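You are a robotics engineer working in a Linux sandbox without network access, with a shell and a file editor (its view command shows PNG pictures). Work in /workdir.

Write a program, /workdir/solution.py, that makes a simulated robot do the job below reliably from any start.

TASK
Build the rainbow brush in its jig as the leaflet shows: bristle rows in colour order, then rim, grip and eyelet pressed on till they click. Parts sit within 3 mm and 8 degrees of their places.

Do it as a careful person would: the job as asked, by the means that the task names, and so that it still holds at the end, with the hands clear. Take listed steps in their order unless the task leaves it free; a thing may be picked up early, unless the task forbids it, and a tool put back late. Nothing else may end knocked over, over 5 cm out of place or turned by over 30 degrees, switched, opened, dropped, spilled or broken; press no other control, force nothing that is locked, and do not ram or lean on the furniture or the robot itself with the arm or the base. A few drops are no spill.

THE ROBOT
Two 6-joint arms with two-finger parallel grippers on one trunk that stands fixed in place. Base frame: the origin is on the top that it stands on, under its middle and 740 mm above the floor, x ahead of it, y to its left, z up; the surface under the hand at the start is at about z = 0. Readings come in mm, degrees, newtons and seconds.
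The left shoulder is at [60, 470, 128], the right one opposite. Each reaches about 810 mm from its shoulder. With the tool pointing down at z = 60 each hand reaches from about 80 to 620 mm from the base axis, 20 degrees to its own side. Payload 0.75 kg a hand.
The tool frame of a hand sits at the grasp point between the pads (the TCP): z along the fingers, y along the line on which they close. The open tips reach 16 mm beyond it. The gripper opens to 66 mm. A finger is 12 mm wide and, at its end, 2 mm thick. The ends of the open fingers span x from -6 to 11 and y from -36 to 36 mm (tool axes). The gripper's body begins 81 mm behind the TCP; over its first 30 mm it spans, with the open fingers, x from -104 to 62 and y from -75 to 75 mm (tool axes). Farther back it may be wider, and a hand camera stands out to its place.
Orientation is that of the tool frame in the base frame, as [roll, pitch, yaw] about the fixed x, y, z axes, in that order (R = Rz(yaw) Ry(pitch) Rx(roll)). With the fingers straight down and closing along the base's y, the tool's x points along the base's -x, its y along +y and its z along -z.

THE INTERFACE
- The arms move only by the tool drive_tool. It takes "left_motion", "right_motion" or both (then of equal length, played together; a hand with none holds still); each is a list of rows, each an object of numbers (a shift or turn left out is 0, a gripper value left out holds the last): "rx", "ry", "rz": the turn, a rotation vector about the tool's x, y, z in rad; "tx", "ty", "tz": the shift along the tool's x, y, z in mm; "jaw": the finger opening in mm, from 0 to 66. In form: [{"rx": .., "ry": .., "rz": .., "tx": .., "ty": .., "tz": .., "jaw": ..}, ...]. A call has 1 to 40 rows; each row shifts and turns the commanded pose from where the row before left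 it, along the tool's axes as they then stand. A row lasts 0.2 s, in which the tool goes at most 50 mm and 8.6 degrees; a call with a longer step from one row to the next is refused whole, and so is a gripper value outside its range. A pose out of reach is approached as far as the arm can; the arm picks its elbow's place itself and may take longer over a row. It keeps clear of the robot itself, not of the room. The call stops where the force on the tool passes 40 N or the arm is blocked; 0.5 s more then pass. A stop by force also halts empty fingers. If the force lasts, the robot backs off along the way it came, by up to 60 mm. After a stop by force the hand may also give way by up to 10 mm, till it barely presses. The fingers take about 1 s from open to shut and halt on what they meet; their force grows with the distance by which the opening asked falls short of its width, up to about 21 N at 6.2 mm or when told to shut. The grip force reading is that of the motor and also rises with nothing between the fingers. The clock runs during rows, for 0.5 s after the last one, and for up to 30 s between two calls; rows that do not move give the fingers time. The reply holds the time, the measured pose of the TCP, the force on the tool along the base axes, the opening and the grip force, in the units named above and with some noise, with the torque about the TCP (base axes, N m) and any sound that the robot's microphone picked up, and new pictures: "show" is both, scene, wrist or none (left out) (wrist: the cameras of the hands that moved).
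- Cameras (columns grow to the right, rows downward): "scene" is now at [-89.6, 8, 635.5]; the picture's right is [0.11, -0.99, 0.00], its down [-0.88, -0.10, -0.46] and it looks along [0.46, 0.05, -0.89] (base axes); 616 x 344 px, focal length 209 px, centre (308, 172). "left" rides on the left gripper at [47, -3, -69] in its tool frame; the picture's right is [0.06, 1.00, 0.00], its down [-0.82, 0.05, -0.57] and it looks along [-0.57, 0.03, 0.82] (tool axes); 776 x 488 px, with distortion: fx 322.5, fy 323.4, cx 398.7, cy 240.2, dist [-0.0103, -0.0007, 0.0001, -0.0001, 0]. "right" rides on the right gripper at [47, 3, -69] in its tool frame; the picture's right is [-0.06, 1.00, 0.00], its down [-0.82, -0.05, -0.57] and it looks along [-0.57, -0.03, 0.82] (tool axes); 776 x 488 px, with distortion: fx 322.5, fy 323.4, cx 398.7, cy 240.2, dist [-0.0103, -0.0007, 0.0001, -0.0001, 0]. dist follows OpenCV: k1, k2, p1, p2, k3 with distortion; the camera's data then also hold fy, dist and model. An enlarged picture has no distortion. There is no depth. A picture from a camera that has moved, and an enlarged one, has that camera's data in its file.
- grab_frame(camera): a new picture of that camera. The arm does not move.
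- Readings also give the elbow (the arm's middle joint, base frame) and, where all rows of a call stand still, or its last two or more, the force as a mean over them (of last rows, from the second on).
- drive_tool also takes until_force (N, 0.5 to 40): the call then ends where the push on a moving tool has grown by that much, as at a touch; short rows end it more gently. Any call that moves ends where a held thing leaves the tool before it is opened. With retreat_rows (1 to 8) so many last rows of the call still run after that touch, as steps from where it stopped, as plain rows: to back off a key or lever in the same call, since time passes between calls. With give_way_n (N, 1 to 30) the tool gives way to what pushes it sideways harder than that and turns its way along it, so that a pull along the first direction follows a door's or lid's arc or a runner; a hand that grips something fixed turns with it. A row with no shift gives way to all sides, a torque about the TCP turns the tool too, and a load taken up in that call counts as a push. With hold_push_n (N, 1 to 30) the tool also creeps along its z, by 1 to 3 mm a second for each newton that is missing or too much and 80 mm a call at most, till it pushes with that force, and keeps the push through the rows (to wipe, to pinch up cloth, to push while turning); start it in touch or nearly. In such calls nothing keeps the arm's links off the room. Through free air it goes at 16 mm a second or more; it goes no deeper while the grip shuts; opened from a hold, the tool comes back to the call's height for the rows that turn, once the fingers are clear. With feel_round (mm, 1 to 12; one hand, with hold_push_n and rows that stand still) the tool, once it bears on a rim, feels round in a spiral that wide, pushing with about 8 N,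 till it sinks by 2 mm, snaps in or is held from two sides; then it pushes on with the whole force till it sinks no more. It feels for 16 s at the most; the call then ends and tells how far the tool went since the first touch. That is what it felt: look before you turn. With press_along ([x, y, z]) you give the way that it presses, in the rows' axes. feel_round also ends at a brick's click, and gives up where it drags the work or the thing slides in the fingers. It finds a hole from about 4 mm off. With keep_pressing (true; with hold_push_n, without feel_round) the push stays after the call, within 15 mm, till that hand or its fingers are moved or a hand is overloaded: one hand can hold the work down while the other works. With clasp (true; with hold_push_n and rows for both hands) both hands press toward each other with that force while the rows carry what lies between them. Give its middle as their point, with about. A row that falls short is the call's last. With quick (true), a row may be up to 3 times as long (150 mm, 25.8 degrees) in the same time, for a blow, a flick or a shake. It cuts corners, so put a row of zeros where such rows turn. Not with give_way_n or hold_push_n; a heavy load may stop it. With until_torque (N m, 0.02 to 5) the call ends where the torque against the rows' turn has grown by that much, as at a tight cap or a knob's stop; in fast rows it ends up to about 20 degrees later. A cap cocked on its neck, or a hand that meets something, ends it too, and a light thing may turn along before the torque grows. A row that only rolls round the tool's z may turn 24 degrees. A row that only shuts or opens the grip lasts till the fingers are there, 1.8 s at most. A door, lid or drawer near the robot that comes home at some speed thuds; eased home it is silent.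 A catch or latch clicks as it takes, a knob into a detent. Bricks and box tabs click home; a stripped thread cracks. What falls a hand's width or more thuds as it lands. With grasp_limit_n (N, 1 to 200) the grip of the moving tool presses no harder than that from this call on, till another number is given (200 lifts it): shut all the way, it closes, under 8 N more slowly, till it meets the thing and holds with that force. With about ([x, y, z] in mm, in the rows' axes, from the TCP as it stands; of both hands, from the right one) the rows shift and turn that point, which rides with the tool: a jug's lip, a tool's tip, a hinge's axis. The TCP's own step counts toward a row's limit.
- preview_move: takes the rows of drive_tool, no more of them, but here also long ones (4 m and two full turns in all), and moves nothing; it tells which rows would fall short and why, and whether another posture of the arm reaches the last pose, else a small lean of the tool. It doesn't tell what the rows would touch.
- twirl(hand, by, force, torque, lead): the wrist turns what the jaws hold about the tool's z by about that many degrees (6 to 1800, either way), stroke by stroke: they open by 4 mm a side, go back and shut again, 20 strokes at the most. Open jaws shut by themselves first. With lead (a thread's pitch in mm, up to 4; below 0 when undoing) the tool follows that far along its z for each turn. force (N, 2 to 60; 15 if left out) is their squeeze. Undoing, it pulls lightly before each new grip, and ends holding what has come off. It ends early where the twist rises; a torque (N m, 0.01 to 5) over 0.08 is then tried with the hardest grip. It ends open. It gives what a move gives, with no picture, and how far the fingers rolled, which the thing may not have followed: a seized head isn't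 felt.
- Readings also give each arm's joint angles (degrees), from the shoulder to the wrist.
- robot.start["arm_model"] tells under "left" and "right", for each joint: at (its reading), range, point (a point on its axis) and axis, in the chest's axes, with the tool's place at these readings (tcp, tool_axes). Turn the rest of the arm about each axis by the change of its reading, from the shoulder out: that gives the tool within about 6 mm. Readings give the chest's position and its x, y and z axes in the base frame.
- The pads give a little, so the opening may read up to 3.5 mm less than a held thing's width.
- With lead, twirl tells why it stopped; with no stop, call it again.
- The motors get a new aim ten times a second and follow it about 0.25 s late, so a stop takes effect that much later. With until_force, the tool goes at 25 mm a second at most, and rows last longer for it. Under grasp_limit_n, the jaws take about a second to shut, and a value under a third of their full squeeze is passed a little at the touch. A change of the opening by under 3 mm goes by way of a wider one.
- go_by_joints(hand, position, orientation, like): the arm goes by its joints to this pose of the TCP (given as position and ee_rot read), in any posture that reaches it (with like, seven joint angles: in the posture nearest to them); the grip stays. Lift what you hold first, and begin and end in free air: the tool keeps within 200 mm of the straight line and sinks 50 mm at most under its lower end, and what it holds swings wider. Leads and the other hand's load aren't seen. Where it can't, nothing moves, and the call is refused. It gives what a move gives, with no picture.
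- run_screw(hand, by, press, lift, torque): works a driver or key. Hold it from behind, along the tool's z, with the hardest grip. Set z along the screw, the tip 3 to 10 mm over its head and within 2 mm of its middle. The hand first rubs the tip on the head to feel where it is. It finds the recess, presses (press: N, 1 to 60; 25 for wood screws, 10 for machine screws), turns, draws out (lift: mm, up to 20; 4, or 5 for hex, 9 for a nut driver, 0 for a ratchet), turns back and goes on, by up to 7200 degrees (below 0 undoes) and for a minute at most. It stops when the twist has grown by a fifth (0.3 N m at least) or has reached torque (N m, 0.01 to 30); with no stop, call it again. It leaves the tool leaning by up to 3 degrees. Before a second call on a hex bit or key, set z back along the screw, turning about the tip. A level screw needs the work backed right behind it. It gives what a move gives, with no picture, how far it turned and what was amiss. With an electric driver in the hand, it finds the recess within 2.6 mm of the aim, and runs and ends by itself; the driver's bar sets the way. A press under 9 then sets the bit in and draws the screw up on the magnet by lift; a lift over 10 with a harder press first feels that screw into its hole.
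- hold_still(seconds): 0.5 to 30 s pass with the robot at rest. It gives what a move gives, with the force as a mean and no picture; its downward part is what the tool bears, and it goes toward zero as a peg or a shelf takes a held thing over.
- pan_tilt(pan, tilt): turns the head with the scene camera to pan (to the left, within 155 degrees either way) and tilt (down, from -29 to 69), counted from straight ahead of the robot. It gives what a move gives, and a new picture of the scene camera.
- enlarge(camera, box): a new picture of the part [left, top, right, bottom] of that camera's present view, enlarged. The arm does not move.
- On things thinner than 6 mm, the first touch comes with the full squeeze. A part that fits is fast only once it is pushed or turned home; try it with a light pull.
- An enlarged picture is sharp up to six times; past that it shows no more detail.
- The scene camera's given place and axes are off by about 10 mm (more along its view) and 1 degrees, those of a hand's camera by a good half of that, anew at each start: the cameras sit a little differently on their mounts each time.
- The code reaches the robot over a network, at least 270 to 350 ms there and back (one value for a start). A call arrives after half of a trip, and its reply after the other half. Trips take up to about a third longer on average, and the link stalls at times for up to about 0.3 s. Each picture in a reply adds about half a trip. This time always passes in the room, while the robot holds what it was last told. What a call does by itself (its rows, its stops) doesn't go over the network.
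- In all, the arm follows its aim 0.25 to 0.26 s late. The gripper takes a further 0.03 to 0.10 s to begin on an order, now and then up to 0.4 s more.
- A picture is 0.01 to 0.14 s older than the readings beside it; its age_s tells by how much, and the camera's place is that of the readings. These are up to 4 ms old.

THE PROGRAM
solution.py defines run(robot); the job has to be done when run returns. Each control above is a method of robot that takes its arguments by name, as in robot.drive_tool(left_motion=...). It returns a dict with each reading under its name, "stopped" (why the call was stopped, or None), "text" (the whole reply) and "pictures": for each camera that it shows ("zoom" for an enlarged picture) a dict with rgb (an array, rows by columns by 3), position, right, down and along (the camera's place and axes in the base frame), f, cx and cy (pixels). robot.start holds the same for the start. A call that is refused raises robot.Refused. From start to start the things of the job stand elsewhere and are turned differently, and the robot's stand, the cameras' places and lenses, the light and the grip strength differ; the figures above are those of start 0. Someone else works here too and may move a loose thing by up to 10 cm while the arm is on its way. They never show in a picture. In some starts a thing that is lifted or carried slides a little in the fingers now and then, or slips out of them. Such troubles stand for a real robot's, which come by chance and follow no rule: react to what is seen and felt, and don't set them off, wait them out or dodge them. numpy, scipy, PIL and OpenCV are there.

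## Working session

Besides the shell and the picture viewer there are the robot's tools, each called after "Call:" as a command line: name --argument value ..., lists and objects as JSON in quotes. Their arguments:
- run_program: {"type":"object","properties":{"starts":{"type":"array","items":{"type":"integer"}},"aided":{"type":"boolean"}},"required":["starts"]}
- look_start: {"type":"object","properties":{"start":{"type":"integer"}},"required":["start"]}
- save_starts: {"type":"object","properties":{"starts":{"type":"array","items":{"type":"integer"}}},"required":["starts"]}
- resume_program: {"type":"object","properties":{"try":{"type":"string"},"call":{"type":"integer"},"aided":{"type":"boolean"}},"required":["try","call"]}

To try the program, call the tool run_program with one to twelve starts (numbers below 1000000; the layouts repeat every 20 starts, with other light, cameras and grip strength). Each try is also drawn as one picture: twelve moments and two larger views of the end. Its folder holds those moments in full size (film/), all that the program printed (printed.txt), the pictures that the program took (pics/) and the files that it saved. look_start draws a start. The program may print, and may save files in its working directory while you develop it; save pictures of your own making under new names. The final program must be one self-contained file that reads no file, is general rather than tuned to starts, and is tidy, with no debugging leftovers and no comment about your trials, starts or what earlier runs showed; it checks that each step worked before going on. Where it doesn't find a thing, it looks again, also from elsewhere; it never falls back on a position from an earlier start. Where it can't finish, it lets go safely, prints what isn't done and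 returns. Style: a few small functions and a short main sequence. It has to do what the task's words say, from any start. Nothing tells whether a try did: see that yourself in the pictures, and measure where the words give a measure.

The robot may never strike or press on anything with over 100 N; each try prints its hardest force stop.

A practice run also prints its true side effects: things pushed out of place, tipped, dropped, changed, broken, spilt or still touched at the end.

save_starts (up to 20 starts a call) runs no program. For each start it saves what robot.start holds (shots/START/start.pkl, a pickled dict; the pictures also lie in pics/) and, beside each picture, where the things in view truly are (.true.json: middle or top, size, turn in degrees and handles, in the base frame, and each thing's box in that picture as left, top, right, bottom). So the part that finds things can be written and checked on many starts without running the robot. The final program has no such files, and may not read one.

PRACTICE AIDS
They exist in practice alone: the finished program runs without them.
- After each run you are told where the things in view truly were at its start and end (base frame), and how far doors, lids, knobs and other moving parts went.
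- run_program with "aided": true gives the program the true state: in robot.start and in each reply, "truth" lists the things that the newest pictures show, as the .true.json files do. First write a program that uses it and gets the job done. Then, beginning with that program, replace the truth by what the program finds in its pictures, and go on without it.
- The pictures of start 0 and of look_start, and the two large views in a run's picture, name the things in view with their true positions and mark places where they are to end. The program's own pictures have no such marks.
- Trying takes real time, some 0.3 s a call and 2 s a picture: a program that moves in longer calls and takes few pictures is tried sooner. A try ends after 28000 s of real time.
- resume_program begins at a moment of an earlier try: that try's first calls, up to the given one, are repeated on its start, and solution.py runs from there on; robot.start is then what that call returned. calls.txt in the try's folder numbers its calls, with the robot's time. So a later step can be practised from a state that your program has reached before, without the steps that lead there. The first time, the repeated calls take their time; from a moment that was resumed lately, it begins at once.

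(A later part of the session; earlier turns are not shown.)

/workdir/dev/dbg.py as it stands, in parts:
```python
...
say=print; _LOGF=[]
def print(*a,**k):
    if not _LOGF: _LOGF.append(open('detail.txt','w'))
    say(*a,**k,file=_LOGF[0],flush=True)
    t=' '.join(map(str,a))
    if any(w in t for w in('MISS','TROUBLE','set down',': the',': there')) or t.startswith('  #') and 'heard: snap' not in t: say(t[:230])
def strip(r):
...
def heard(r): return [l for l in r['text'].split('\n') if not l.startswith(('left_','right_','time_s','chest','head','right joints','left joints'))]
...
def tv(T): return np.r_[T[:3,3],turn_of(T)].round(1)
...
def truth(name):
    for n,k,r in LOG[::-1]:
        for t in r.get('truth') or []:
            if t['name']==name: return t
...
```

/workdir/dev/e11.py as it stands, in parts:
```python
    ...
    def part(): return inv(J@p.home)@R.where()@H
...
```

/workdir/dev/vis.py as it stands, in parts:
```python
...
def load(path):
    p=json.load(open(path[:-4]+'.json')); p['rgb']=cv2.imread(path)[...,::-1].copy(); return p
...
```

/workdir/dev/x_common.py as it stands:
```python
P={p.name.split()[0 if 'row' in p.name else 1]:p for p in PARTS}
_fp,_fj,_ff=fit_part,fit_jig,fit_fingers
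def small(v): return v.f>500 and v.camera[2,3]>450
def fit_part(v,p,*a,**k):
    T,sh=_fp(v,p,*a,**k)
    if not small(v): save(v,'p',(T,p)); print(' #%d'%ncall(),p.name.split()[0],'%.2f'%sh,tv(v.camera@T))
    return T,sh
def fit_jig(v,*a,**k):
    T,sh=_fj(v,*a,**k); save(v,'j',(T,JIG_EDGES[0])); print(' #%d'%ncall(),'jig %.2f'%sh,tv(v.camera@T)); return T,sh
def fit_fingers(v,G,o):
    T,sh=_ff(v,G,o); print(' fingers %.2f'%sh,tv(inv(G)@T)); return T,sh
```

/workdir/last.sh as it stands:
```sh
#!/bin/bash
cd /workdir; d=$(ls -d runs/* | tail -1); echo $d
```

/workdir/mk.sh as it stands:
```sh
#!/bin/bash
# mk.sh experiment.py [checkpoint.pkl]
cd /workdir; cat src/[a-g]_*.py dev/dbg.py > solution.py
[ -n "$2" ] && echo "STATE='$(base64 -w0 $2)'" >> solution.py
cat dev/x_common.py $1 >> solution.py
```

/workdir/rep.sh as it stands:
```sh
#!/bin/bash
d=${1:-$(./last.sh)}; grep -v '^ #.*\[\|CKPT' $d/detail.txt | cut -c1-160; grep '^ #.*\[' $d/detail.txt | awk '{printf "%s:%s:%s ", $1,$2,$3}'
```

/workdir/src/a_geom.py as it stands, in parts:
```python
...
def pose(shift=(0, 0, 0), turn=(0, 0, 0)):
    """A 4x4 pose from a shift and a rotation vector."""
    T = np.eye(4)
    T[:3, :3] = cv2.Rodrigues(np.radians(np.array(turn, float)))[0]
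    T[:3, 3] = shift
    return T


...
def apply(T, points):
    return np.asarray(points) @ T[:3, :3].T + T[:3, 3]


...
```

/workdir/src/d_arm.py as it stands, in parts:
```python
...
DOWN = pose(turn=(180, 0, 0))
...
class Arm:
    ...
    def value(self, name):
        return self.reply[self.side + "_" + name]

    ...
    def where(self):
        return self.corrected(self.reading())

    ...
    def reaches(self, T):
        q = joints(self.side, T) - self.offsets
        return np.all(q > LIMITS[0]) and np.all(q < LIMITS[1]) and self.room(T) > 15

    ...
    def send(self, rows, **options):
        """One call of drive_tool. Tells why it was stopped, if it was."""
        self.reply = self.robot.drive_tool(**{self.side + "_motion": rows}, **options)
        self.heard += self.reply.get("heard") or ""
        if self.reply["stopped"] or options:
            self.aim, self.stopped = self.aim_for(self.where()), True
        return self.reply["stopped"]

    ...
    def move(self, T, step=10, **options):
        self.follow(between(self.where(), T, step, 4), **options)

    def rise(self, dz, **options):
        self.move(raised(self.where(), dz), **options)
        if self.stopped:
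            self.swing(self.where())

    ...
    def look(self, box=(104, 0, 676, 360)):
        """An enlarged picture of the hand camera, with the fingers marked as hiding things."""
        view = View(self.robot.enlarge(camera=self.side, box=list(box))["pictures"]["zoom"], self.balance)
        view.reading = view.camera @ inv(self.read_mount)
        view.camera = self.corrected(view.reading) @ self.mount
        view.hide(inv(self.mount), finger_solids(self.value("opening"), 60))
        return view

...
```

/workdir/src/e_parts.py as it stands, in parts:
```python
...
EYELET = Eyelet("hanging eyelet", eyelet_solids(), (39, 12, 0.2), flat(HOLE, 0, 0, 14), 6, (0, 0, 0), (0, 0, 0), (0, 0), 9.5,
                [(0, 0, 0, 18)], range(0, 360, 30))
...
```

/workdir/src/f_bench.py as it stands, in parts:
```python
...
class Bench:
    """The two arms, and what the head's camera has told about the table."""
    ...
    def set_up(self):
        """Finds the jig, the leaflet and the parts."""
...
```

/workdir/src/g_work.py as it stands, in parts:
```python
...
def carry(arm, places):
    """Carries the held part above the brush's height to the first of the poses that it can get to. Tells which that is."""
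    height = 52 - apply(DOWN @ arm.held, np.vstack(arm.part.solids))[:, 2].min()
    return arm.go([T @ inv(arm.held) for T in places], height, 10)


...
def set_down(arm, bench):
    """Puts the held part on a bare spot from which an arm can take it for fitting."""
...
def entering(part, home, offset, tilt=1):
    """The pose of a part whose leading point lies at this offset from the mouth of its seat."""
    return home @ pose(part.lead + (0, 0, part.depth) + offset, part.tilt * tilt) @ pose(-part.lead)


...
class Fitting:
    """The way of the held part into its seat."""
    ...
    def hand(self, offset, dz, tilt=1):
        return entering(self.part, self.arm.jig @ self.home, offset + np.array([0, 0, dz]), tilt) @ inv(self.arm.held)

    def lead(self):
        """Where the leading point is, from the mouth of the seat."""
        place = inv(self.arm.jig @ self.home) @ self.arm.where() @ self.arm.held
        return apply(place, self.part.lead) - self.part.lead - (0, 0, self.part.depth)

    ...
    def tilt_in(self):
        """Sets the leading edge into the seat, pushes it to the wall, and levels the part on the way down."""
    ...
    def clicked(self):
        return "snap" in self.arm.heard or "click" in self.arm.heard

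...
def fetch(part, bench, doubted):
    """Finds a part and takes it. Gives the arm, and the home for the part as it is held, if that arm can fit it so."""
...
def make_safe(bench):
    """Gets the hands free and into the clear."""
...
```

View /workdir/v/a.png

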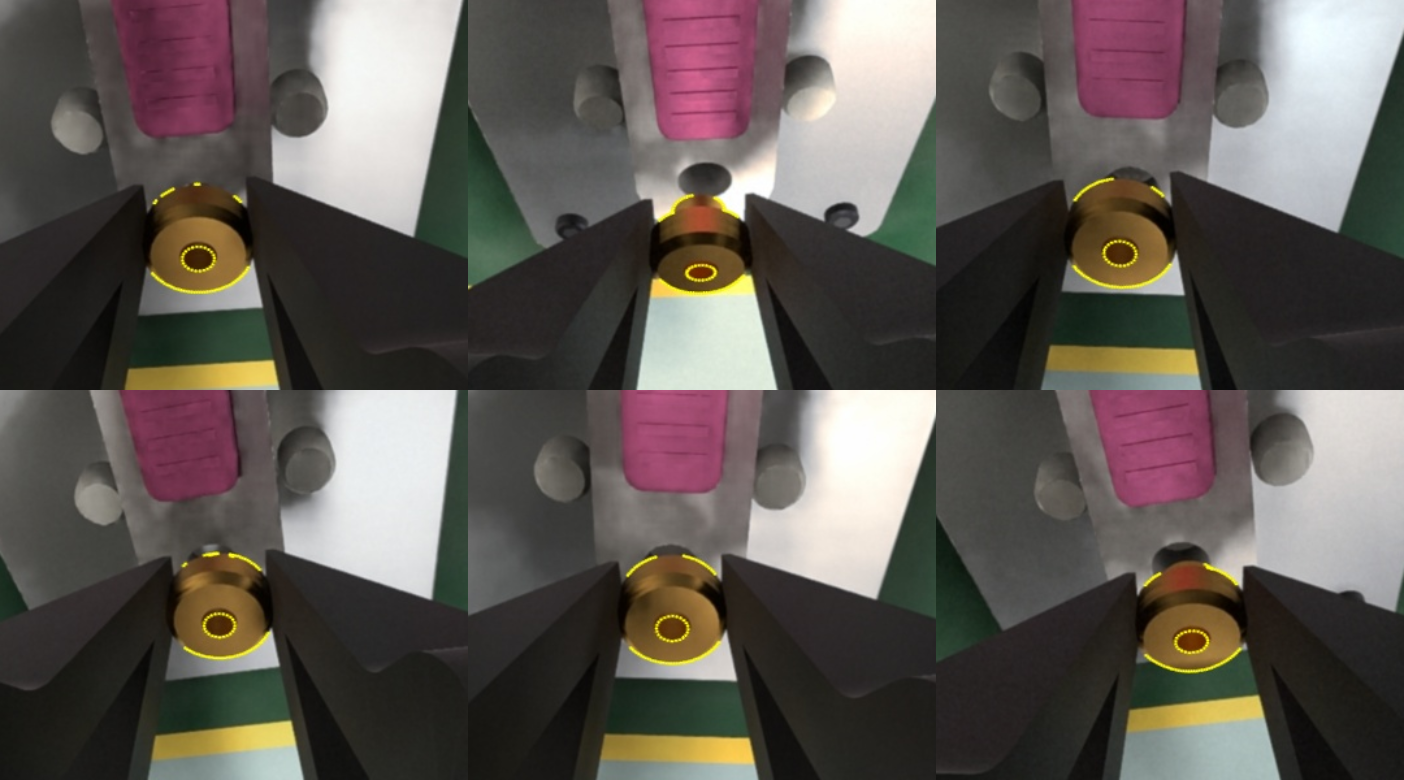

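```bash
cd /workdir && cat > dev/e24.py <<'EOF'
def true_lead():
    e,b=truth('hanging eyelet'),truth('brush body')
    if not e or not b: return None
    return (np.array([-(e['centre'][1]-b['centre'][1]-101), e['centre'][0]-b['centre'][0], e['centre'][2]-27]).round(1).tolist(), e['tilt'])
def setp(lead,tilt,slack):
    EYELET.lead,EYELET.tilt,EYELET.slack=np.array(lead,float),np.array(tilt,float),np.array([*slack,0.])
def touch(f):
    a=f.arm; setp((0,0,0),(0,0,0),(0,0))
    off=f.home[:3,:3].T@(-4,0,0)
    a.move(f.hand(off,3),4); a.move(f.hand(off,-5),3); f.look(f.part)
    place=a.where()@a.held; jig=a.jig@f.home
    low=apply(inv(jig)@place,f.part.solids[1])[:,2].min()-f.part.depth
    ray=place[:3,3]-(a.where()@a.mount)[:3,3]; before=f.lead()
    a.held=inv(a.where())@pose(ray*-low/ray[2])@place
    print(' touch',before,'->',f.lead(),true_lead(),a.value('force'),'held',tv(DOWN@a.held))
    a.move(a.where()); a.rise(4,step=3)
def main(robot):
    b=Bench(robot); b.set_up(); EYELET.height=5
    for _ in range(4):
        try:
            a,home=fetch(EYELET,b,[])
        except Trouble as t: say(t); make_safe(b); continue
        if home is not None: break
        set_down(a,b)
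    else: return
    f=Fitting(a,home,[]); print('home',tv(home))
    carry(a,[entering(EYELET,a.jig@home,(0,0,26))])
    res=[]
    try:
      for m in 'F Tx Ty F Tx Ty F Tx Ty'.split():
        setp((0,0,0),(0,0,0),(0,0)); f.look(f.part); a.move(f.hand(0,6),6); f.look(f.part); touch(f)
        if m=='F':
            a.move(f.hand(0,1.5),3); print(' over',f.lead(),true_lead())
            a.send([{}]*5,hold_push_n=9,feel_round=4,press_along=(-a.where()[2,:3]).tolist())
            print('  ',heard(a.reply)[0][:70])
        else:
            if m=='Tx': setp((-5,0,0),(0,-18,0),(2.5,0))
            else: setp((0,5,0),(-18,0,0),(0,-2.5))
            if not a.reaches(f.hand(0,0)): setp(-EYELET.lead,-EYELET.tilt,-EYELET.slack[:2])
            a.move(f.hand(EYELET.slack,6),6); a.move(f.hand(EYELET.slack,3),3); print(' hover',f.lead()-EYELET.slack)
            f.tilt_in()
        t=true_lead(); print('RES',m,f.lead(),t,a.heard); res.append('%s:%s/%d'%(m,t[0][2],t[1]))
        if f.clicked(): break
        a.move(a.where()); a.rise(12-f.lead()[2],step=4)
    except Trouble as t: say(t)
    say(' '.join(res))
EOF
sed -i "s/or t.startswith('  #') and 'heard: snap' not in t/or t.startswith('  #') and 'heard: snap' not in t and 'sank and' not in t/" dev/dbg.py
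./mk.sh dev/e24.py; python3 -c "import solution"
```

```text
(no output)
```

Call:
run_program --starts '[100,103,105,107,109,101]' --aided true

```text
start 100: the program ran to its end; ended at 253 s after 144 calls; force stops 0; side effects: rb body is still touched; rb eyelet is still touched; picture: runs/038_start100/film.png
truly, at the start (base frame, mm): red bristle row middle [241.0, 36.0, 14.0], turned 180.0 degrees; orange bristle row middle [238.0, -242.0, 14.0], turned 178.0 degrees; yellow bristle row middle [276.0, 296.0, 14.0], turned 49.0 degrees; green bristle row middle [453.0, -212.0, 14.0], turned -57.0 degrees; teal bristle row middle [271.0, -27.0, 14.0], turned 146.0 degrees; blue bristle row middle [484.0, -405.0, 14.0], turned 165.0 degrees; purple bristle row middle [336.0, 206.0, 14.0], turned -51.0 degrees; brush rim middle [134.0, -335.0, 5.0], turned 134.0 degrees; handle grip middle [493.0, 150.0, 6.0], turned -155.0 degrees; hanging eyelet middle [341.0, -295.0, 7.0], turned 63.0 degrees; brush body middle [370.0, -86.0, 16.0], turned -90.0 degrees; leaflet middle [616.0, -133.0, 133.0], turned -96.0 degrees; eyelet stand middle [335.0, -400.0, 5.0], turned -90.0 degrees
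truly, at the end (base frame, mm): red bristle row middle [241.0, 36.0, 14.0], turned 180.0 degrees; orange bristle row middle [238.0, -242.0, 14.0], turned 178.0 degrees; yellow bristle row middle [276.0, 296.0, 14.0], turned 49.0 degrees; green bristle row middle [453.0, -212.0, 14.0], turned -57.0 degrees; teal bristle row middle [271.0, -27.0, 14.0], turned 146.0 degrees; purple bristle row middle [336.0, 206.0, 14.0], turned -51.0 degrees; brush rim middle [134.0, -335.0, 5.0], turned 134.0 degrees; handle grip middle [493.0, 150.0, 6.0], turned -155.0 degrees; hanging eyelet middle [387.0, 4.0, 26.0], turned 96.0 degrees; brush body middle [370.0, -86.0, 16.0], turned -90.0 degrees; leaflet middle [616.0, -133.0, 133.0], turned -96.0 degrees; eyelet stand middle [335.0, -400.0, 5.0], turned -90.0 degrees
the right arm does not get where it is sent
F:0.0/1 Tx:1.0/2 Ty:1.0/3 F:0.0/1 Tx:1.0/1

start 103: the program crashed; ended at 97 s after 61 calls; force stops 0; side effects: rb eyelet is still touched; rb eyelet does not stay where it was left; picture: runs/038_start103/film.png
truly, at the start (base frame, mm): red bristle row middle [40.0, 189.0, 14.0], turned 69.0 degrees; orange bristle row middle [416.0, -116.0, 14.0], turned 124.0 degrees; yellow bristle row middle [164.0, 29.0, 14.0], turned -40.0 degrees; green bristle row middle [69.0, -103.0, 14.0], turned -125.0 degrees; teal bristle row middle [412.0, -55.0, 14.0], turned -118.0 degrees; blue bristle row middle [203.0, -117.0, 14.0], turned -58.0 degrees; purple bristle row middle [371.0, 165.0, 14.0], turned -154.0 degrees; brush rim middle [218.0, -216.0, 5.0], turned 2.0 degrees; handle grip middle [114.0, 185.0, 6.0], turned -31.0 degrees; hanging eyelet middle [85.0, -57.0, 7.0], turned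 177.0 degrees; brush body middle [320.0, -36.0, 16.0], turned -90.0 degrees; leaflet middle [597.0, -47.0, 133.0], turned -93.0 degrees; eyelet stand middle [285.0, -350.0, 5.0], turned -90.0 degrees
truly, at the end (base frame, mm): red bristle row middle [40.0, 189.0, 14.0], turned 69.0 degrees; orange bristle row middle [416.0, -116.0, 14.0], turned 124.0 degrees; yellow bristle row middle [164.0, 29.0, 14.0], turned -40.0 degrees; green bristle row middle [69.0, -103.0, 14.0], turned -125.0 degrees; teal bristle row middle [412.0, -55.0, 14.0], turned -118.0 degrees; blue bristle row middle [203.0, -117.0, 14.0], turned -58.0 degrees; purple bristle row middle [371.0, 165.0, 14.0], turned -154.0 degrees; brush rim middle [218.0, -216.0, 5.0], turned 2.0 degrees; handle grip middle [114.0, 185.0, 6.0], turned -31.0 degrees; hanging eyelet middle [321.0, 60.0, 76.0], turned -163.0 degrees; brush body middle [320.0, -36.0, 16.0], turned -90.0 degrees; leaflet middle [597.0, -47.0, 133.0], turned -93.0 degrees; eyelet stand middle [285.0, -350.0, 5.0], turned -90.0 degrees
Traceback (most recent call last):
  File "solution.py", line 1310, in run
    try: main(Rec(robot))
         ~~~~^^^^^^^^^^^^
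  File "solution.py", line 1349, in main
    carry(a,[entering(EYELET,a.jig@home,(0,0,26))])
    ~~~~~^^^^^^^^^^^^^^^^^^^^^^^^^^^^^^^^^^^^^^^^^^
  File "solution.py", line 1030, in carry
    return arm.go([T @ inv(arm.held) for T in places], height, 10)
           ~~~~~~^^^^^^^^^^^^^^^^^^^^^^^^^^^^^^^^^^^^^^^^^^^^^^^^^
  File "solution.py", line 625, in go
    k = self.try_going(goals, *ways, **options)
  File "solution.py", line 620, in try_going
    self.follow(path, **options)
    ~~~~~~~~~~~^^^^^^^^^^^^^^^^^
  File "solution.py", line 671, in follow
    raise Trouble("the %s arm does not get where it is sent" % self.side)
<run_path>.Trouble: the right arm does not get where it is sent

start 105: the program ran to its end; ended at 261 s after 143 calls; force stops 0; side effects: rb eyelet is still touched; picture: runs/038_start105/film.png
truly, at the start (base frame, mm): red bristle row middle [246.0, 74.0, 14.0], turned 142.0 degrees; orange bristle row middle [457.0, -320.0, 14.0], turned 119.0 degrees; yellow bristle row middle [405.0, 282.0, 14.0], turned -127.0 degrees; green bristle row middle [447.0, -240.0, 14.0], turned 16.0 degrees; teal bristle row middle [256.0, 122.0, 14.0], turned 83.0 degrees; blue bristle row middle [410.0, -357.0, 14.0], turned 153.0 degrees; purple bristle row middle [322.0, 68.0, 14.0], turned -134.0 degrees; brush rim middle [393.0, -497.0, 5.0], turned -2.0 degrees; handle grip middle [194.0, -38.0, 6.0], turned 113.0 degrees; brush body middle [370.0, -86.0, 16.0], turned -90.0 degrees; leaflet middle [651.0, -111.0, 133.0], turned -88.0 degrees; eyelet stand middle [335.0, -400.0, 5.0], turned -90.0 degrees
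truly, at the end (base frame, mm): red bristle row middle [246.0, 74.0, 14.0], turned 142.0 degrees; yellow bristle row middle [405.0, 282.0, 14.0], turned -127.0 degrees; green bristle row middle [447.0, -240.0, 14.0], turned 16.0 degrees; teal bristle row middle [256.0, 122.0, 14.0], turned 83.0 degrees; purple bristle row middle [322.0, 68.0, 14.0], turned -134.0 degrees; brush rim middle [393.0, -497.0, 5.0], turned -2.0 degrees; handle grip middle [194.0, -38.0, 6.0], turned 113.0 degrees; hanging eyelet middle [389.0, 4.0, 27.0], turned -5.0 degrees; brush body middle [370.0, -86.0, 16.0], turned -90.0 degrees; leaflet middle [651.0, -111.0, 133.0], turned -88.0 degrees; eyelet stand middle [335.0, -400.0, 5.0], turned -90.0 degrees
the right arm does not get where it is sent
F:1.0/4 Tx:1.0/3 Ty:0.0/3 F:0.0/4 Tx:0.0/4

start 107: the program ran to its end; ended at 252 s after 139 calls; force stops 0; side effects: none; picture: runs/038_start107/film.png
truly, at the start (base frame, mm): red bristle row middle [292.0, 227.0, 14.0], turned -140.0 degrees; orange bristle row middle [329.0, -255.0, 14.0], turned -107.0 degrees; yellow bristle row middle [52.0, 84.0, 14.0], turned 4.0 degrees; green bristle row middle [137.0, -318.0, 14.0], turned -69.0 degrees; teal bristle row middle [240.0, 135.0, 14.0], turned -167.0 degrees; blue bristle row middle [191.0, -85.0, 14.0], turned 30.0 degrees; purple bristle row middle [96.0, 24.0, 14.0], turned -4.0 degrees; brush rim middle [128.0, -218.0, 5.0], turned 100.0 degrees; handle grip middle [261.0, 27.0, 6.0], turned 92.0 degrees; brush body middle [320.0, -36.0, 16.0], turned -90.0 degrees; leaflet middle [551.0, -28.0, 133.0], turned -105.0 degrees; eyelet stand middle [285.0, -350.0, 5.0], turned -90.0 degrees
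truly, at the end (base frame, mm): red bristle row middle [292.0, 227.0, 14.0], turned -140.0 degrees; orange bristle row middle [329.0, -255.0, 14.0], turned -107.0 degrees; yellow bristle row middle [52.0, 84.0, 14.0], turned 4.0 degrees; green bristle row middle [137.0, -318.0, 14.0], turned -69.0 degrees; teal bristle row middle [240.0, 135.0, 14.0], turned -167.0 degrees; blue bristle row middle [191.0, -85.0, 14.0], turned 30.0 degrees; purple bristle row middle [96.0, 24.0, 14.0], turned -4.0 degrees; brush rim middle [128.0, -218.0, 5.0], turned 100.0 degrees; handle grip middle [261.0, 27.0, 6.0], turned 92.0 degrees; hanging eyelet middle [326.0, 75.0, 27.0], turned -88.0 degrees; brush body middle [321.0, -36.0, 16.0], turned -90.0 degrees; leaflet middle [551.0, -28.0, 133.0], turned -105.0 degrees; eyelet stand middle [285.0, -350.0, 5.0], turned -90.0 degrees
  #139 stopped in row 7 (right hand): the held thing left the tool; the commanded pose is now the measured one ['stopped in row 7 (right hand): the held thing left the tool; the commanded pose is now the measured one']
the right arm was stopped in row 7 (right hand): the held thing left the tool; the commanded pose is now the measured one
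F:0.0/4 Tx:0.0/3 Ty:0.0/3 F:0.0/4 Tx:0.0/3

start 109: the program ran to its end; ended at 332 s after 183 calls; force stops 0; side effects: rb eyelet is still touched; picture: runs/038_start109/film.png
truly, at the start (base frame, mm): red bristle row middle [154.0, -22.0, 14.0], turned 68.0 degrees; orange bristle row middle [458.0, -427.0, 14.0], turned 81.0 degrees; yellow bristle row middle [479.0, 268.0, 14.0], turned 19.0 degrees; green bristle row middle [347.0, -354.0, 14.0], turned -79.0 degrees; teal bristle row middle [303.0, -14.0, 14.0], turned -33.0 degrees; blue bristle row middle [166.0, -139.0, 14.0], turned -43.0 degrees; purple bristle row middle [269.0, 182.0, 14.0], turned -114.0 degrees; brush rim middle [249.0, -371.0, 5.0], turned -80.0 degrees; handle grip middle [448.0, 0.0, 6.0], turned -69.0 degrees; hanging eyelet middle [276.0, -278.0, 7.0], turned -158.0 degrees; brush body middle [370.0, -86.0, 16.0], turned -90.0 degrees; leaflet middle [649.0, -7.0, 133.0], turned -90.0 degrees; eyelet stand middle [335.0, -400.0, 5.0], turned -90.0 degrees
truly, at the end (base frame, mm): red bristle row middle [154.0, -22.0, 14.0], turned 68.0 degrees; yellow bristle row middle [479.0, 268.0, 14.0], turned 19.0 degrees; green bristle row middle [347.0, -354.0, 14.0], turned -79.0 degrees; teal bristle row middle [303.0, -14.0, 14.0], turned -33.0 degrees; blue bristle row middle [166.0, -139.0, 14.0], turned -43.0 degrees; purple bristle row middle [269.0, 182.0, 14.0], turned -114.0 degrees; brush rim middle [249.0, -371.0, 5.0], turned -80.0 degrees; handle grip middle [448.0, 0.0, 6.0], turned -69.0 degrees; hanging eyelet middle [369.0, 19.0, 39.0], turned -52.0 degrees; brush body middle [371.0, -86.0, 16.0], turned -90.0 degrees; leaflet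 middle [649.0, -7.0, 133.0], turned -90.0 degrees; eyelet stand middle [335.0, -400.0, 5.0], turned -90.0 degrees
F:0.0/2 Tx:0.0/3 Ty:0.0/3 F:0.0/5 Tx:0.0/4 Ty:0.0/3 F:0.0/4 Tx:0.0/3 Ty:0.0/5

start 101: the program ran to its end; ended at 326 s after 185 calls; force stops 0; side effects: rb eyelet is still touched; picture: runs/038_start101/film.png
truly, at the start (base frame, mm): red bristle row middle [142.0, -16.0, 14.0], turned -159.0 degrees; orange bristle row middle [278.0, -386.0, 14.0], turned 141.0 degrees; yellow bristle row middle [433.0, 186.0, 14.0], turned -65.0 degrees; green bristle row middle [545.0, -475.0, 14.0], turned 103.0 degrees; teal bristle row middle [494.0, 190.0, 14.0], turned 161.0 degrees; blue bristle row middle [418.0, -352.0, 14.0], turned -70.0 degrees; purple bristle row middle [515.0, -24.0, 14.0], turned 62.0 degrees; brush rim middle [224.0, -104.0, 5.0], turned 94.0 degrees; handle grip middle [190.0, 115.0, 6.0], turned -13.0 degrees; hanging eyelet middle [456.0, -161.0, 7.0], turned -96.0 degrees; brush body middle [370.0, -86.0, 16.0], turned -90.0 degrees; leaflet middle [663.0, 29.0, 133.0], turned -91.0 degrees; eyelet stand middle [335.0, -400.0, 5.0], turned -90.0 degrees
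truly, at the end (base frame, mm): red bristle row middle [142.0, -16.0, 14.0], turned -159.0 degrees; orange bristle row middle [278.0, -386.0, 14.0], turned 141.0 degrees; yellow bristle row middle [433.0, 186.0, 14.0], turned -65.0 degrees; teal bristle row middle [494.0, 190.0, 14.0], turned 161.0 degrees; purple bristle row middle [515.0, -24.0, 14.0], turned 62.0 degrees; brush rim middle [224.0, -104.0, 5.0], turned 94.0 degrees; handle grip middle [190.0, 115.0, 6.0], turned -13.0 degrees; hanging eyelet middle [369.0, 13.0, 38.0], turned -51.0 degrees; brush body middle [370.0, -87.0, 16.0], turned -89.0 degrees; leaflet middle [663.0, 29.0, 133.0], turned -91.0 degrees; eyelet stand middle [335.0, -400.0, 5.0], turned -90.0 degrees
F:-4.0/3 Tx:-4.0/2 Ty:0.0/3 F:-4.0/5 Tx:-4.0/2 Ty:-4.0/3 F:-4.0/10 Tx:-5.0/4 Ty:-4.0/2
```

```bash
cd /workdir; for s in 100 105 109 101; do echo "--- $s"; grep -v "jig 0\|CKPT\|^ #\|^  #\|survey" runs/038_start$s/detail.txt | sed 's/\[(\[.*//' | cut -c1-150 | head -24; done; tail -5 runs/038_start103/detail.txt
```

```text
--- 100
 fingers 1.00 [ 7.4 -2.8  0.1  0.3 -0.3 -0. ]
cal right 5 res 5.1 [ 0.06 -0.07  0.3  -2.79 -0.69 -3.6 ]
  shut 58 width 18.0 16.6 [-0.4 -1.9 -2.   0.4 -0.2 -0. ]
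home [-101.    0.   14.    0.    0.    0.]
 touch [-3.55  1.74 -0.31] -> [-3.27  1.77  0.1 ] ([-3.0, 1.0, 0.0], 3) [3.2, 3.1, 9.1] held [  0.5   0.2  -2.2   2.2 -10.2 -17.9]
 over [-0.13  0.94  3.71] ([-0.0, 1.0, 4.0], 2)
   the right tool went since the first touch: [0.9, 3.8, -0.7]
RES F [-7.79  4.67 -0.29] ([-7.0, 4.0, 0.0], 1) 
 touch [-3.67  1.    0.38] -> [-3.89  0.95  0.1 ] ([-3.0, 0.0, 1.0], 2) [-2.1, -3.5, 3.6] held [  0.7   0.3  -2.7   3.7 -14.5 -23.7]
 hover [ 0.89 -0.37  2.43]
  dip [-3.74  1.02  2.52] [-5.6, -5.8, 3.0]
  push [-1.45  2.02  2.06] [1.8, 5.4, 7.0]
  level [-0.18  2.67 -0.15] [-5.9, -7.2, 2.7]  
RES Tx [-0.18  2.67 -0.15] ([1.0, 1.0, 1.0], 2) 
 touch [-2.49  0.99  1.06] -> [-3.22  0.74  0.12] ([-3.0, 1.0, 1.0], 3) [1.5, 0.0, 10.6] held [  0.9   0.3  -3.    5.3 -14.5 -29.4]
 hover [-0.67  0.68  4.4 ]
  dip [ 0.45  3.1  -0.09] [1.3, 2.5, 4.6]
  push [-3.05 -4.58 -0.27] [3.4, 0.7, 6.6]
  level [-3.25 -3.85  0.38] [-6.4, -6.5, 3.0]  
RES Ty [-3.25 -3.85  0.38] ([-3.0, -3.0, 1.0], 3) 
 touch [-4.18  0.27  0.19] -> [-4.27  0.24  0.08] ([-3.0, 1.0, 1.0], 2) [1.3, -0.2, 6.9] held [  0.5  -0.   -3.4   5.  -14.8 -35.5]
 over [0.1  1.08 3.52] ([1.0, 2.0, 4.0], 3)
   the right tool went since the first touch: [1.0, 2.5, -1.5]
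RES F [-5.22  3.98 -1.26] ([-5.0, 6.0, 0.0], 1) 
--- 105
 fingers 1.00 [ 6.1 -4.1 -1.7  0.3  0.2 -0.5]
cal right 5 res 3.0 [ 0.06 -0.6   0.29  2.91  2.3   5.19]
  shut 57 width 18.0 16.4 [-2.4  2.  -2.4 -0.2 -0.2 -0.1]
home [-101.    0.   14.    0.    0.    0.]
 touch [-3.63 -1.35  0.49] -> [-3.92 -1.27  0.13] ([-3.0, -2.0, 1.0], 3) [0.1, 1.0, 8.2] held [-5.1  0.  -2.9 -1.8 -9.1  0.1]
 over [-0.53  0.41  5.09] ([1.0, 0.0, 5.0], 2)
   the right tool went since the first touch: [0.9, 0.0, -0.1]
RES F [-4.95  4.08  0.59] ([-3.0, 4.0, 1.0], 4) 
 touch [-2.47  0.09  0.42] -> [-2.75  0.1   0.08] ([-1.0, -1.0, 1.0], 3) [-1.6, -1.9, 6.2] held [-5.   0.2 -2.9 -0.9 -9.8  0.2]
 hover [ 1.27 -0.27  3.42]
  dip [-3.68  1.33  3.22] [-3.2, -6.1, 3.5]
  push [-2.1   1.58  2.95] [-0.1, 2.5, 9.8]
  level [-3.24  1.09  0.19] [-2.6, -5.8, 3.3]  
RES Tx [-3.24  1.09  0.19] ([-2.0, 0.0, 1.0], 3) 
 touch [-4.14 -1.7  -0.63] -> [-3.61 -1.77  0.07] ([-2.0, -2.0, 0.0], 2) [-0.2, 1.7, 9.0] held [-4.8  0.1 -2.4 -0.7 -9.3  6.3]
 hover [-1.58  0.77  5.  ]
  dip [-0.15  3.46  1.67] [0.5, 1.4, 6.7]
  push [-2.19 -2.34  1.47] [4.5, 1.7, 9.7]
  level [-3.98 -3.65  0.41] [-5.2, -5.4, 2.2]  
RES Ty [-3.98 -3.65  0.41] ([-3.0, -4.0, 0.0], 3) 
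 touch [-2.71  0.34 -0.37] -> [-2.39  0.22  0.05] ([-2.0, 0.0, 0.0], 2) [0.8, 1.4, 7.6] held [-4.8  0.1 -2.7 -2.  -9.5 12.3]
 over [0.41 0.97 2.43] ([1.0, 1.0, 2.0], 2)
   the right tool went since the first touch: [1.4, -0.5, 0.0]
RES F [-1.01  3.54  0.52] ([-0.0, 3.0, 0.0], 4) 
--- 109
 fingers 1.00 [ 6.6 -5.2 -2.  -0.   0.4 -0.6]
cal right 5 res 2.0 [ 0.04 -0.65  0.33  1.62  1.84 -1.18]
  shut 51 width 18.0 16.8 [-2.1  0.1 -2.5 -0.1 -0.6  0. ]
home [-101.    0.   14.    0.    0.    0.]
 touch [-4.05  0.05 -0.95] -> [-3.28 -0.18  0.1 ] ([-3.0, 1.0, 0.0], 3) [-0.7, -0.8, 5.8] held [-1.9 -0.1 -2.4 -0.8 -9.6  5.9]
 over [-0.56 -0.07  2.54] ([-0.0, 1.0, 2.0], 2)
   the right tool went since the first touch: [1.6, 0.2, -0.1]
RES F [-1.41  2.07  0.14] ([-1.0, 2.0, 0.0], 2) 
 touch [-3.5  -0.45 -0.48] -> [-3.06 -0.55  0.11] ([-3.0, 0.0, 0.0], 3) [1.2, 1.1, 8.4] held [-2.1 -0.2 -2.9 -1.  -9.7 -6.1]
 hover [1.41 0.84 2.51]
  dip [-3.17  1.77  2.35] [-3.4, -5.6, 1.7]
  push [-1.2   1.93  2.27] [0.4, 3.6, 8.5]
  level [-1.02  2.84  0.02] [-3.9, -6.4, 1.8]  
RES Tx [-1.02  2.84  0.02] ([-1.0, 4.0, 0.0], 3) 
 touch [-1.53  1.31  0.64] -> [-1.95  1.26  0.08] ([-2.0, 1.0, 0.0], 3) [2.1, 2.0, 9.4] held [ -1.1  -0.1  -2.3   1.4 -10.4 -18.1]
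 hover [ 0.51 -0.93  2.24]
  dip [0.32 2.29 0.15] [0.6, -0.2, 2.7]
  push [-2.5  -3.95  0.12] [1.3, -2.6, 4.3]
  level [-4.12 -1.42  0.38] [-4.7, -5.8, 2.2]  
RES Ty [-4.12 -1.42  0.38] ([-4.0, 0.0, 0.0], 3) 
 touch [-1.8   1.11  0.94] -> [-2.36  0.9   0.16] ([-3.0, 2.0, 0.0], 3) [-4.0, -5.6, 4.6] held [ -1.1  -0.3  -2.5  -0.2 -10.3 -24.3]
 over [0.66 0.03 0.37] ([-0.0, 1.0, 0.0], 2)
   the right tool went since the first touch: [1.5, 0.2, 0.2]
RES F [-1.78  3.48  0.43] ([-2.0, 4.0, 0.0], 5) 
--- 101
 fingers 1.00 [ 4.6 -0.1 -5.  -0.3  0.   0. ]
cal right 5 res 3.9 [ 0.07 -0.56  0.53 -0.83 -1.44  3.81]
  shut 53 width 18.0 16.6 [-0.1  0.8  0.3 -0.  -0.2  0.2]
home [-101.    0.   14.    0.    0.    0.]
 touch [-2.97 -0.51 -0.64] -> [-2.44 -0.48  0.05] ([-1.0, -1.0, 0.0], 2) [-4.2, -5.7, 3.7] held [-1.   0.4 -6.4  0.7 -9.8 -0.2]
 over [0.76 0.54 0.3 ] ([2.0, 0.0, 0.0], 2)
   the right tool went since the first touch: [-0.6, 0.4, -3.5]
RES F [-1.51  1.8  -3.51] ([-1.0, 0.0, -4.0], 3) 
 touch [-3.85  0.85 -1.37] -> [-2.69  0.91  0.13] ([-1.0, 0.0, 0.0], 3) [1.4, 1.1, 7.3] held [-0.7  0.4 -5.7  1.  -9.7 -0.3]
 hover [1.63 0.   2.44]
  dip [-1.54  0.02 -0.51] [1.1, 1.1, 2.6]
  push [ 0.25  1.28 -1.31] [1.8, 5.2, 7.7]
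  level [-0.28  0.52 -3.25] [-4.6, -7.9, 0.6]  
RES Tx [-0.28  0.52 -3.25] ([-0.0, -1.0, -4.0], 2) 
 touch [-4.1   0.29 -0.44] -> [-3.64  0.25  0.14] ([-2.0, 0.0, 0.0], 4) [0.9, -0.3, 7.1] held [-0.8  0.4 -6.2 -0.2 -9.8  5.6]
 hover [ 0.52 -0.74  2.99]
  dip [-0.07  3.17  0.48] [-4.0, -6.4, 0.4]
  push [-1.39 -0.8  -0.74] [4.9, 0.6, 4.2]
  level [-2.5  -0.37  0.09] [-5.4, -5.4, 3.2]  
RES Ty [-2.5  -0.37  0.09] ([-1.0, -1.0, 0.0], 3) 
 touch [-4.19  0.85 -0.68] -> [-3.65  0.81  0.05] ([-2.0, 0.0, 0.0], 2) [-3.1, -4.7, 3.8] held [-1.1  0.3 -6.6  0.1 -9.3 -0.4]
 over [ 0.62 -1.2   1.06] ([2.0, -2.0, 1.0], 2)
   the right tool went since the first touch: [-1.2, -2.4, 0.1]
RES F [ 0.26  0.23 -3.29] ([1.0, -1.0, -4.0], 5) 
 #50 hanging 0.78 [  87.1  -54.6   -4.7    0.     0.  -114.1]
 #52 hanging 0.77 [  87.3  -54.5   -4.8   -0.     0.  -130. ]
 #54 hanging 0.71 [  88.3  -55.2   -5.1   -0.     0.  -141.9]
  shut 58 width 18.0 16.6 [ 1.3  0.3 11.1 -0.   0.1  0.1]
home [-101.    0.   14.    0.    0.  -30.]
```

```bash
cd /workdir && cat > dev/calls.py <<'EOF'
import pickle,numpy as np,sys
L=pickle.load(open(sys.argv[1]+'/log.pkl','rb')); base=int(sys.argv[4]) if len(sys.argv)>4 else 0
for k in range(int(sys.argv[2]),min(int(sys.argv[3])+1,len(L)+base)):
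    n,a,r=L[k-base]
    side='right' if 'right_motion' in a or a.get('hand')=='right' else 'left'
    rows=a.get(side+'_motion') or []
    t=[l for l in r['text'].split('\n') if not l.startswith(('left_','right_','time_s','chest','head','right joints','left joints'))]
    if n=='enlarge': print(k,n); continue
    print(k,n,side,len(rows),{x:y for x,y in a.items() if 'motion' not in x and x not in('like','hand')}, np.round([sum(q.get(c,0) for q in rows) for c in('tx','ty','tz')],1),[q['jaw'] for q in rows if 'jaw' in q], *( [r[side+'_position'],r[side+'_joint angles'],r[side+'_force']] if side+'_position' in r else []),' | '.join(t)[:400])
EOF
python3 dev/calls.py runs/038_start103 44 61; python3 dev/calls.py runs/037_start111 412 440 | cut -c1-420
```

```text
44 preview_move right 1 {} [-168.2 -233.5   73. ] [] every row is in reach
45 preview_move right 1 {} [-38.5  -5.6  92.8] [] every row is in reach
46 preview_move right 12 {} [-27.5  -2.6  94.3] [] every row is in reach
47 drive_tool right 13 {} [-28.2  -3.7  73.4] [] [91.4, -63.3, 39.2] [87.2, 15.0, 0.0, 108.3, -4.3, 50.4, 12.1] [1.0, 0.2, 1.9] 
48 enlarge
49 drive_tool right 4 {} [-8.3  3.6  3.8] [] [91.2, -60.7, 31.3] [87.5, 16.4, 0.0, 107.9, -4.9, 49.8, 18.4] [0.9, -5.4, -0.3] 
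50 enlarge
51 drive_tool right 4 {} [ 3.8 -1.5  2.2] [] [91.1, -59.6, 31.3] [87.9, 16.5, 0.0, 107.9, -6.0, 49.6, 23.6] [0.6, -0.3, 2.4] 
52 enlarge
53 drive_tool right 6 {} [-4.2  1.4 -1.7] [] [91.5, -59.3, 30.7] [88.8, 17.3, 0.0, 106.9, -8.5, 51.2, 41.4] [-0.8, -5.1, 0.7] 
54 enlarge
55 drive_tool right 6 {} [-0.4 -0.7  0.1] [] [92.7, -59.6, 31.2] [89.2, 17.9, 0.0, 105.9, -9.7, 53.0, 54.7] [0.8, -5.9, 0.6] 
56 drive_tool right 1 {} [0. 0. 0.] [32.0] [93.6, -59.1, 31.4] [89.3, 17.9, 0.0, 105.8, -10.2, 52.9, 55.2] [0.7, -3.1, 0.9] 
57 drive_tool right 6 {} [ 6.4 -5.4 22.5] [] [92.9, -60.4, 24.2] [89.3, 18.5, 0.0, 106.6, -10.2, 51.6, 55.2] [1.0, 2.0, 3.5] right hand out of reach, approached as far as the arm can: row 3 (row 3: the arm would meet the robot's body; short by 5.0 mm and 0.0 degrees)
58 drive_tool right 1 {} [0. 0. 0.] [0.0] [93.0, -60.6, 24.1] [89.3, 18.5, 0.0, 106.6, -10.3, 51.6, 55.3] [-0.1, 1.1, 5.7] 
59 preview_move right 1 {} [-264.1  -58.8  -25.4] [] every row is in reach
60 preview_move right 20 {} [-244.   -93.3  -25.9] [] every row is in reach
61 drive_tool right 21 {} [-244.6  -92.2  -35.2] [] [326.4, 58.4, 93.0] [64.2, 49.5, 0.0, 38.0, -2.9, 85.3, 4.0] [1.7, 2.8, 3.1] 
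412 preview_move right 22 {} [114.4 296.5 -28.4] [] every row is in reach
413 drive_tool right 23 {} [115.  294.4 -30.9] [66.0] [-34.4, -382.0, 145.6] [137.4, -29.5, 0.0, 135.7, -0.3, 92.3, 2.2] [1.5, 0.1, 0.1] 
414 enlarge
415 preview_move right 1 {} [ -42.4 -315.1   99.9] [] every row is in reach
416 preview_move right 1 {} [ -42.1 -317.1   97.9] [] every row is in reach
417 preview_move right 1 {} [ -43.5 -313.   101.8] [] every row is in reach
418 preview_move right 1 {} [ -45.9 -311.   102.8] [] every row is in reach
419 preview_move right 1 {} [ -42.5 -319.2   95.9] [] right hand would fall short: row 1 (row 1: joint 6 at its end (1 is at the shoulder); short by 46.0 mm and 19.0 degrees; another posture of the arm reaches the last pose)
420 preview_move right 1 {} [ -42.1 -317.1   97.9] [] right hand would fall short: row 1 (row 1: joint 6 at its end (1 is at the shoulder); short by 48.0 mm and 19.0 degrees; another posture of the arm reaches the last pose)
421 preview_move right 1 {} [-55.2  -4.1 119. ] [] right hand would fall short: row 1 (row 1: the arm would meet the robot's body; short by 75.0 mm and 21.0 degrees; no clear posture reaches the last pose from here; it does with the tool turned by [-29.0, -8.0, -1.0] degrees about the base axes)
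422 preview_move right 1 {} [-57.4  -3.6 116.1] [] right hand would fall short: row 1 (row 1: the arm would meet the robot's body; short by 91.0 mm and 106.0 degrees; another posture of the arm reaches the last pose)
423 preview_move right 33 {} [  7.7 -24.7 120.1] [] every row is in reach
424 drive_tool right 34 {} [  2.9 -24.   96.1] [] [-39.7, -369.9, 99.0] [132.6, -26.8, 0.0, 142.5, 1.7, 78.0, -110.8] [0.0, -1.1, 1.2] right hand out of reach, approached as far as the arm can: row 21 (row 21: the arm would meet the robot's body; short by 3.0 mm and 6.0 degrees)
425 drive_tool left 3 {} [0 0 0] [] [226.0, 559.0, 316.5] [-30.2, -27.5, 0.0, 99.2, 2.1, 111.4, 1.4] [-0.8, -0.2, -0.3] 
426 drive_tool right 3 {} [0 0 0] [] [-39.6, -370.0, 98.8] [132.6, -26.8, 0.0, 142.5, 1.7, 78.0, -110.9] [0.2, 0.0, 0.2] 
427 preview_move right 1 {} [-316.6  202.8 -210.7] [] right hand would fall short: row 1 (row 1: joint 1 at its end (1 is at the shoulder); short by 281.0 mm and 29.0 degrees; another posture of the arm reaches the last pose)
428 preview_move right 25 {} [ 382.3 -251.7 -280.9] [] every row is in reach
429 drive_tool right 40 {} [ 325.4 -141.7 -233.1] [] [82.0, -618.3, 348.4] [-90.4, -32.3, 0.0, 96.0, 7.6, 119.2, -82.4] [1.5, 1.2, -3.6] 
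430 drive_tool right 15 {} [  49.3 -127.9  -48.7] [] [-36.8, -696.2, 379.1] [-118.8, -10.1, 0.0, 71.9, 8.5, 125.2, -41.3] [0.3, 0.9, 0.3] 
431 drive_tool left 3 {} [0 0 0] [] [226.0, 559.0, 316.5] [-30.2, -27.5, 0.0, 99.2, 2.1, 111.5, 1.4] [-0.9, -0.6, 0.1] 
432 drive_tool right 3 {} [0 0 0] [] [-36.9, -696.3, 379.0] [-118.8, -10.1, 0.0, 71.9, 8.5, 125.2, -41.3] [0.7, -0.2, -0.1] 
433 preview_move right 1 {} [0. 0. 0.] [] every row is in reach
434 preview_move right 20 {} [108.4  56.   37.3] [] right hand would fall short: row 1, 2, 3, 4, 5, 6, 7, 8, 9, 10, 11, 12, 13, 14, 15, 16 (row 1: joint 5 at its end (1 is at the shoulder); short by 269.0 mm and 41.0 degrees; another posture of the arm reaches the last pose)
435 preview_move right 25 {} [ 85.2 183.1  50.4] [] right hand would fall short: row 1, 2, 3, 4, 5, 6, 7, 8, 9, 10, 11, 12, 13, 14, 15, 16, 17, 18, 19, 20, 21 (row 1: joint 5 at its end (1 is at the shoulder); short by 269.0 mm and 41.0 degrees; another posture of the arm reaches the last pose)
436 preview_move right 37 {} [ 90.4 122.3  39.9] [] right hand would fall short: row 1, 2, 3, 4, 5, 6, 7, 8, 9, 10, 11, 12, 13, 14, 15, 16, 17, 18, 19, 20, 21, 22, 23, 24, 25, 26, 27, 28, 29, 30 (row 1: joint 5 at its end (1 is at the shoulder); short by 269.0 mm and 41.0 degrees; another posture of the arm reaches the last pose)
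437 preview_move right 28 {} [107.9  66.4  36.9] [] right hand would fall short: row 1, 2, 3, 4, 5, 6, 7, 8, 9, 10, 11, 12, 13, 14, 15, 16, 17, 18, 19 (row 1: joint 5 at its end (1 is at the shoulder); short by 269.0 mm and 41.0 degrees; another posture of the arm reaches the last pose)
438 preview_move right 1 {} [0. 0. 0.] [] every row is in reach
439 preview_move right 20 {} [108.4  56.   37.3] [] right hand would fall short: row 1, 2, 3, 4, 5, 6, 7, 8, 9, 10, 11, 12, 13, 14, 15, 16 (row 1: joint 5 at its end (1 is at the shoulder); short by 269.0 mm and 41.0 degrees; another posture of the arm reaches the last pose)
440 preview_move right 25 {} [ 85.2 183.1  50.4] [] right hand would fall short: row 1, 2, 3, 4, 5, 6, 7, 8, 9, 10, 11, 12, 13, 14, 15, 16, 17, 18, 19, 20, 21 (row 1: joint 5 at its end (1 is at the shoulder); short by 269.0 mm and 41.0 degrees; another posture of the arm reaches the last pose)
```

```bash
cd /workdir && python3 dev/calls.py runs/037_start113 118 157 | cut -c1-330 | awk 'NR<=24'; ./rep.sh runs/037_start113 | tail -8 | cut -c1-200; ls runs/037_start113/film
```

```text
118 drive_tool left 16 {} [ -5.2 -50.9   2.1] [66.0] [132.9, 44.0, 98.2] [87.2, 7.4, 0.0, 110.1, -21.5, 44.8, 50.2] [-0.3, 0.8, 1.2] 
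119 enlarge
120 preview_move left 1 {} [-23.6 -52.3  -0.4] [] every row is in reach
121 preview_move left 15 {} [ -8.6 -53.   -6.6] [] every row is in reach
122 drive_tool left 16 {} [ -7.1 -50.7   1.7] [66.0] [107.3, -3.2, 98.2] [94.4, 24.2, 0.0, 84.9, -26.3, 70.6, 93.3] [0.1, -1.1, 2.1] 
123 enlarge
124 preview_move left 1 {} [-85.5  16.4  -6.4] [] every row is in reach
125 preview_move left 22 {} [-57.2  50.7 -18.9] [] every row is in reach
126 drive_tool left 23 {} [-56.   47.8 -18. ] [66.0] [182.4, -1.3, 133.4] [76.6, 36.6, 0.0, 54.3, -2.8, 100.6, -13.3] [-0.2, 0.4, 0.0] 
127 enlarge
128 preview_move left 1 {} [-61.9 -82.3  25.1] [] every row is in reach
129 preview_move left 27 {} [ 38.4 -71.    7.2] [] every row is in reach
130 drive_tool left 28 {} [ 30.7 -71.6   4.6] [66.0] [101.0, -54.8, 89.9] [93.4, 49.4, 0.0, 42.0, -21.7, 101.6, 120.0] [-1.0, -9.3, 0.7] 
131 enlarge
132 preview_move left 1 {} [-65.  -44.4   6. ] [] every row is in reach
133 preview_move left 18 {} [-40.2 -64.2  -5.5] [] every row is in reach
134 drive_tool left 19 {} [-42.1 -61.8  -4.1] [66.0] [174.0, -63.7, 116.7] [78.5, 41.6, 0.0, 47.8, -1.5, 90.1, 166.0] [0.7, -4.4, -0.3] 
135 enlarge
136 preview_move left 1 {} [-29.9   1.4  22.8] [] every row is in reach
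137 preview_move left 9 {} [-33.4   1.4  19.5] [] every row is in reach
138 drive_tool left 10 {} [-38.7   2.6  28.4] [66.0] [173.6, -33.2, 96.1] [76.6, 26.0, 0.0, 79.6, 2.0, 62.3, 163.6] [-0.2, -0.7, 1.5] 
139 enlarge
140 preview_move left 1 {} [32.  10.   1.5] [] every row is in reach
141 preview_move left 36 {} [ 25.  -17.3   3.3] [] every row is in reach
  home? 102 0.88 [ 0.7  0.3  0.9  0.8 -1.2  0.1] [([171.0, -112.0, 29.0], 90.0, 0), ([171.0, -86.0, 16.0], -90.0, 0)]
== yellow bristle row 102
 fingers 1.00 [ 7.7 -3.9  3.7  0.2  0.4  0.5]
cal left 9 res 2.8 [ 0.   -0.43 -0.05 -1.09  0.99 -0.91]
  shut 155 width 28.5 27.8 [-0.   0.3 -0.3 -0.2  0.2 -0.1]
yellow bristle row: there is no free path for the left arm
  TROUBLE 155 [([213.0, 95.0, 14.0], -17.0, 1)]
#12:jig:0.90 #12:jig:0.26 #17:jig:0.87 #21:jig:0.95 #25:jig:0.92 #29:jig:0.91 #33:jig:0.87 #38:red:0.92 #47:red:0.98 #49:red:0.98 #56:red:0.98 #56:jig:0.83 #58:red:0.98 #58:jig:0.90 #60:red:0.97 #60:j
00_0s.png
01_12s.png
02_29s.png
03_62s.png
04_88s.png
05_105s.png
06_124s.png
07_138s.png
08_175s.png
09_207s.png
10_233s.png
11_279s.png
```

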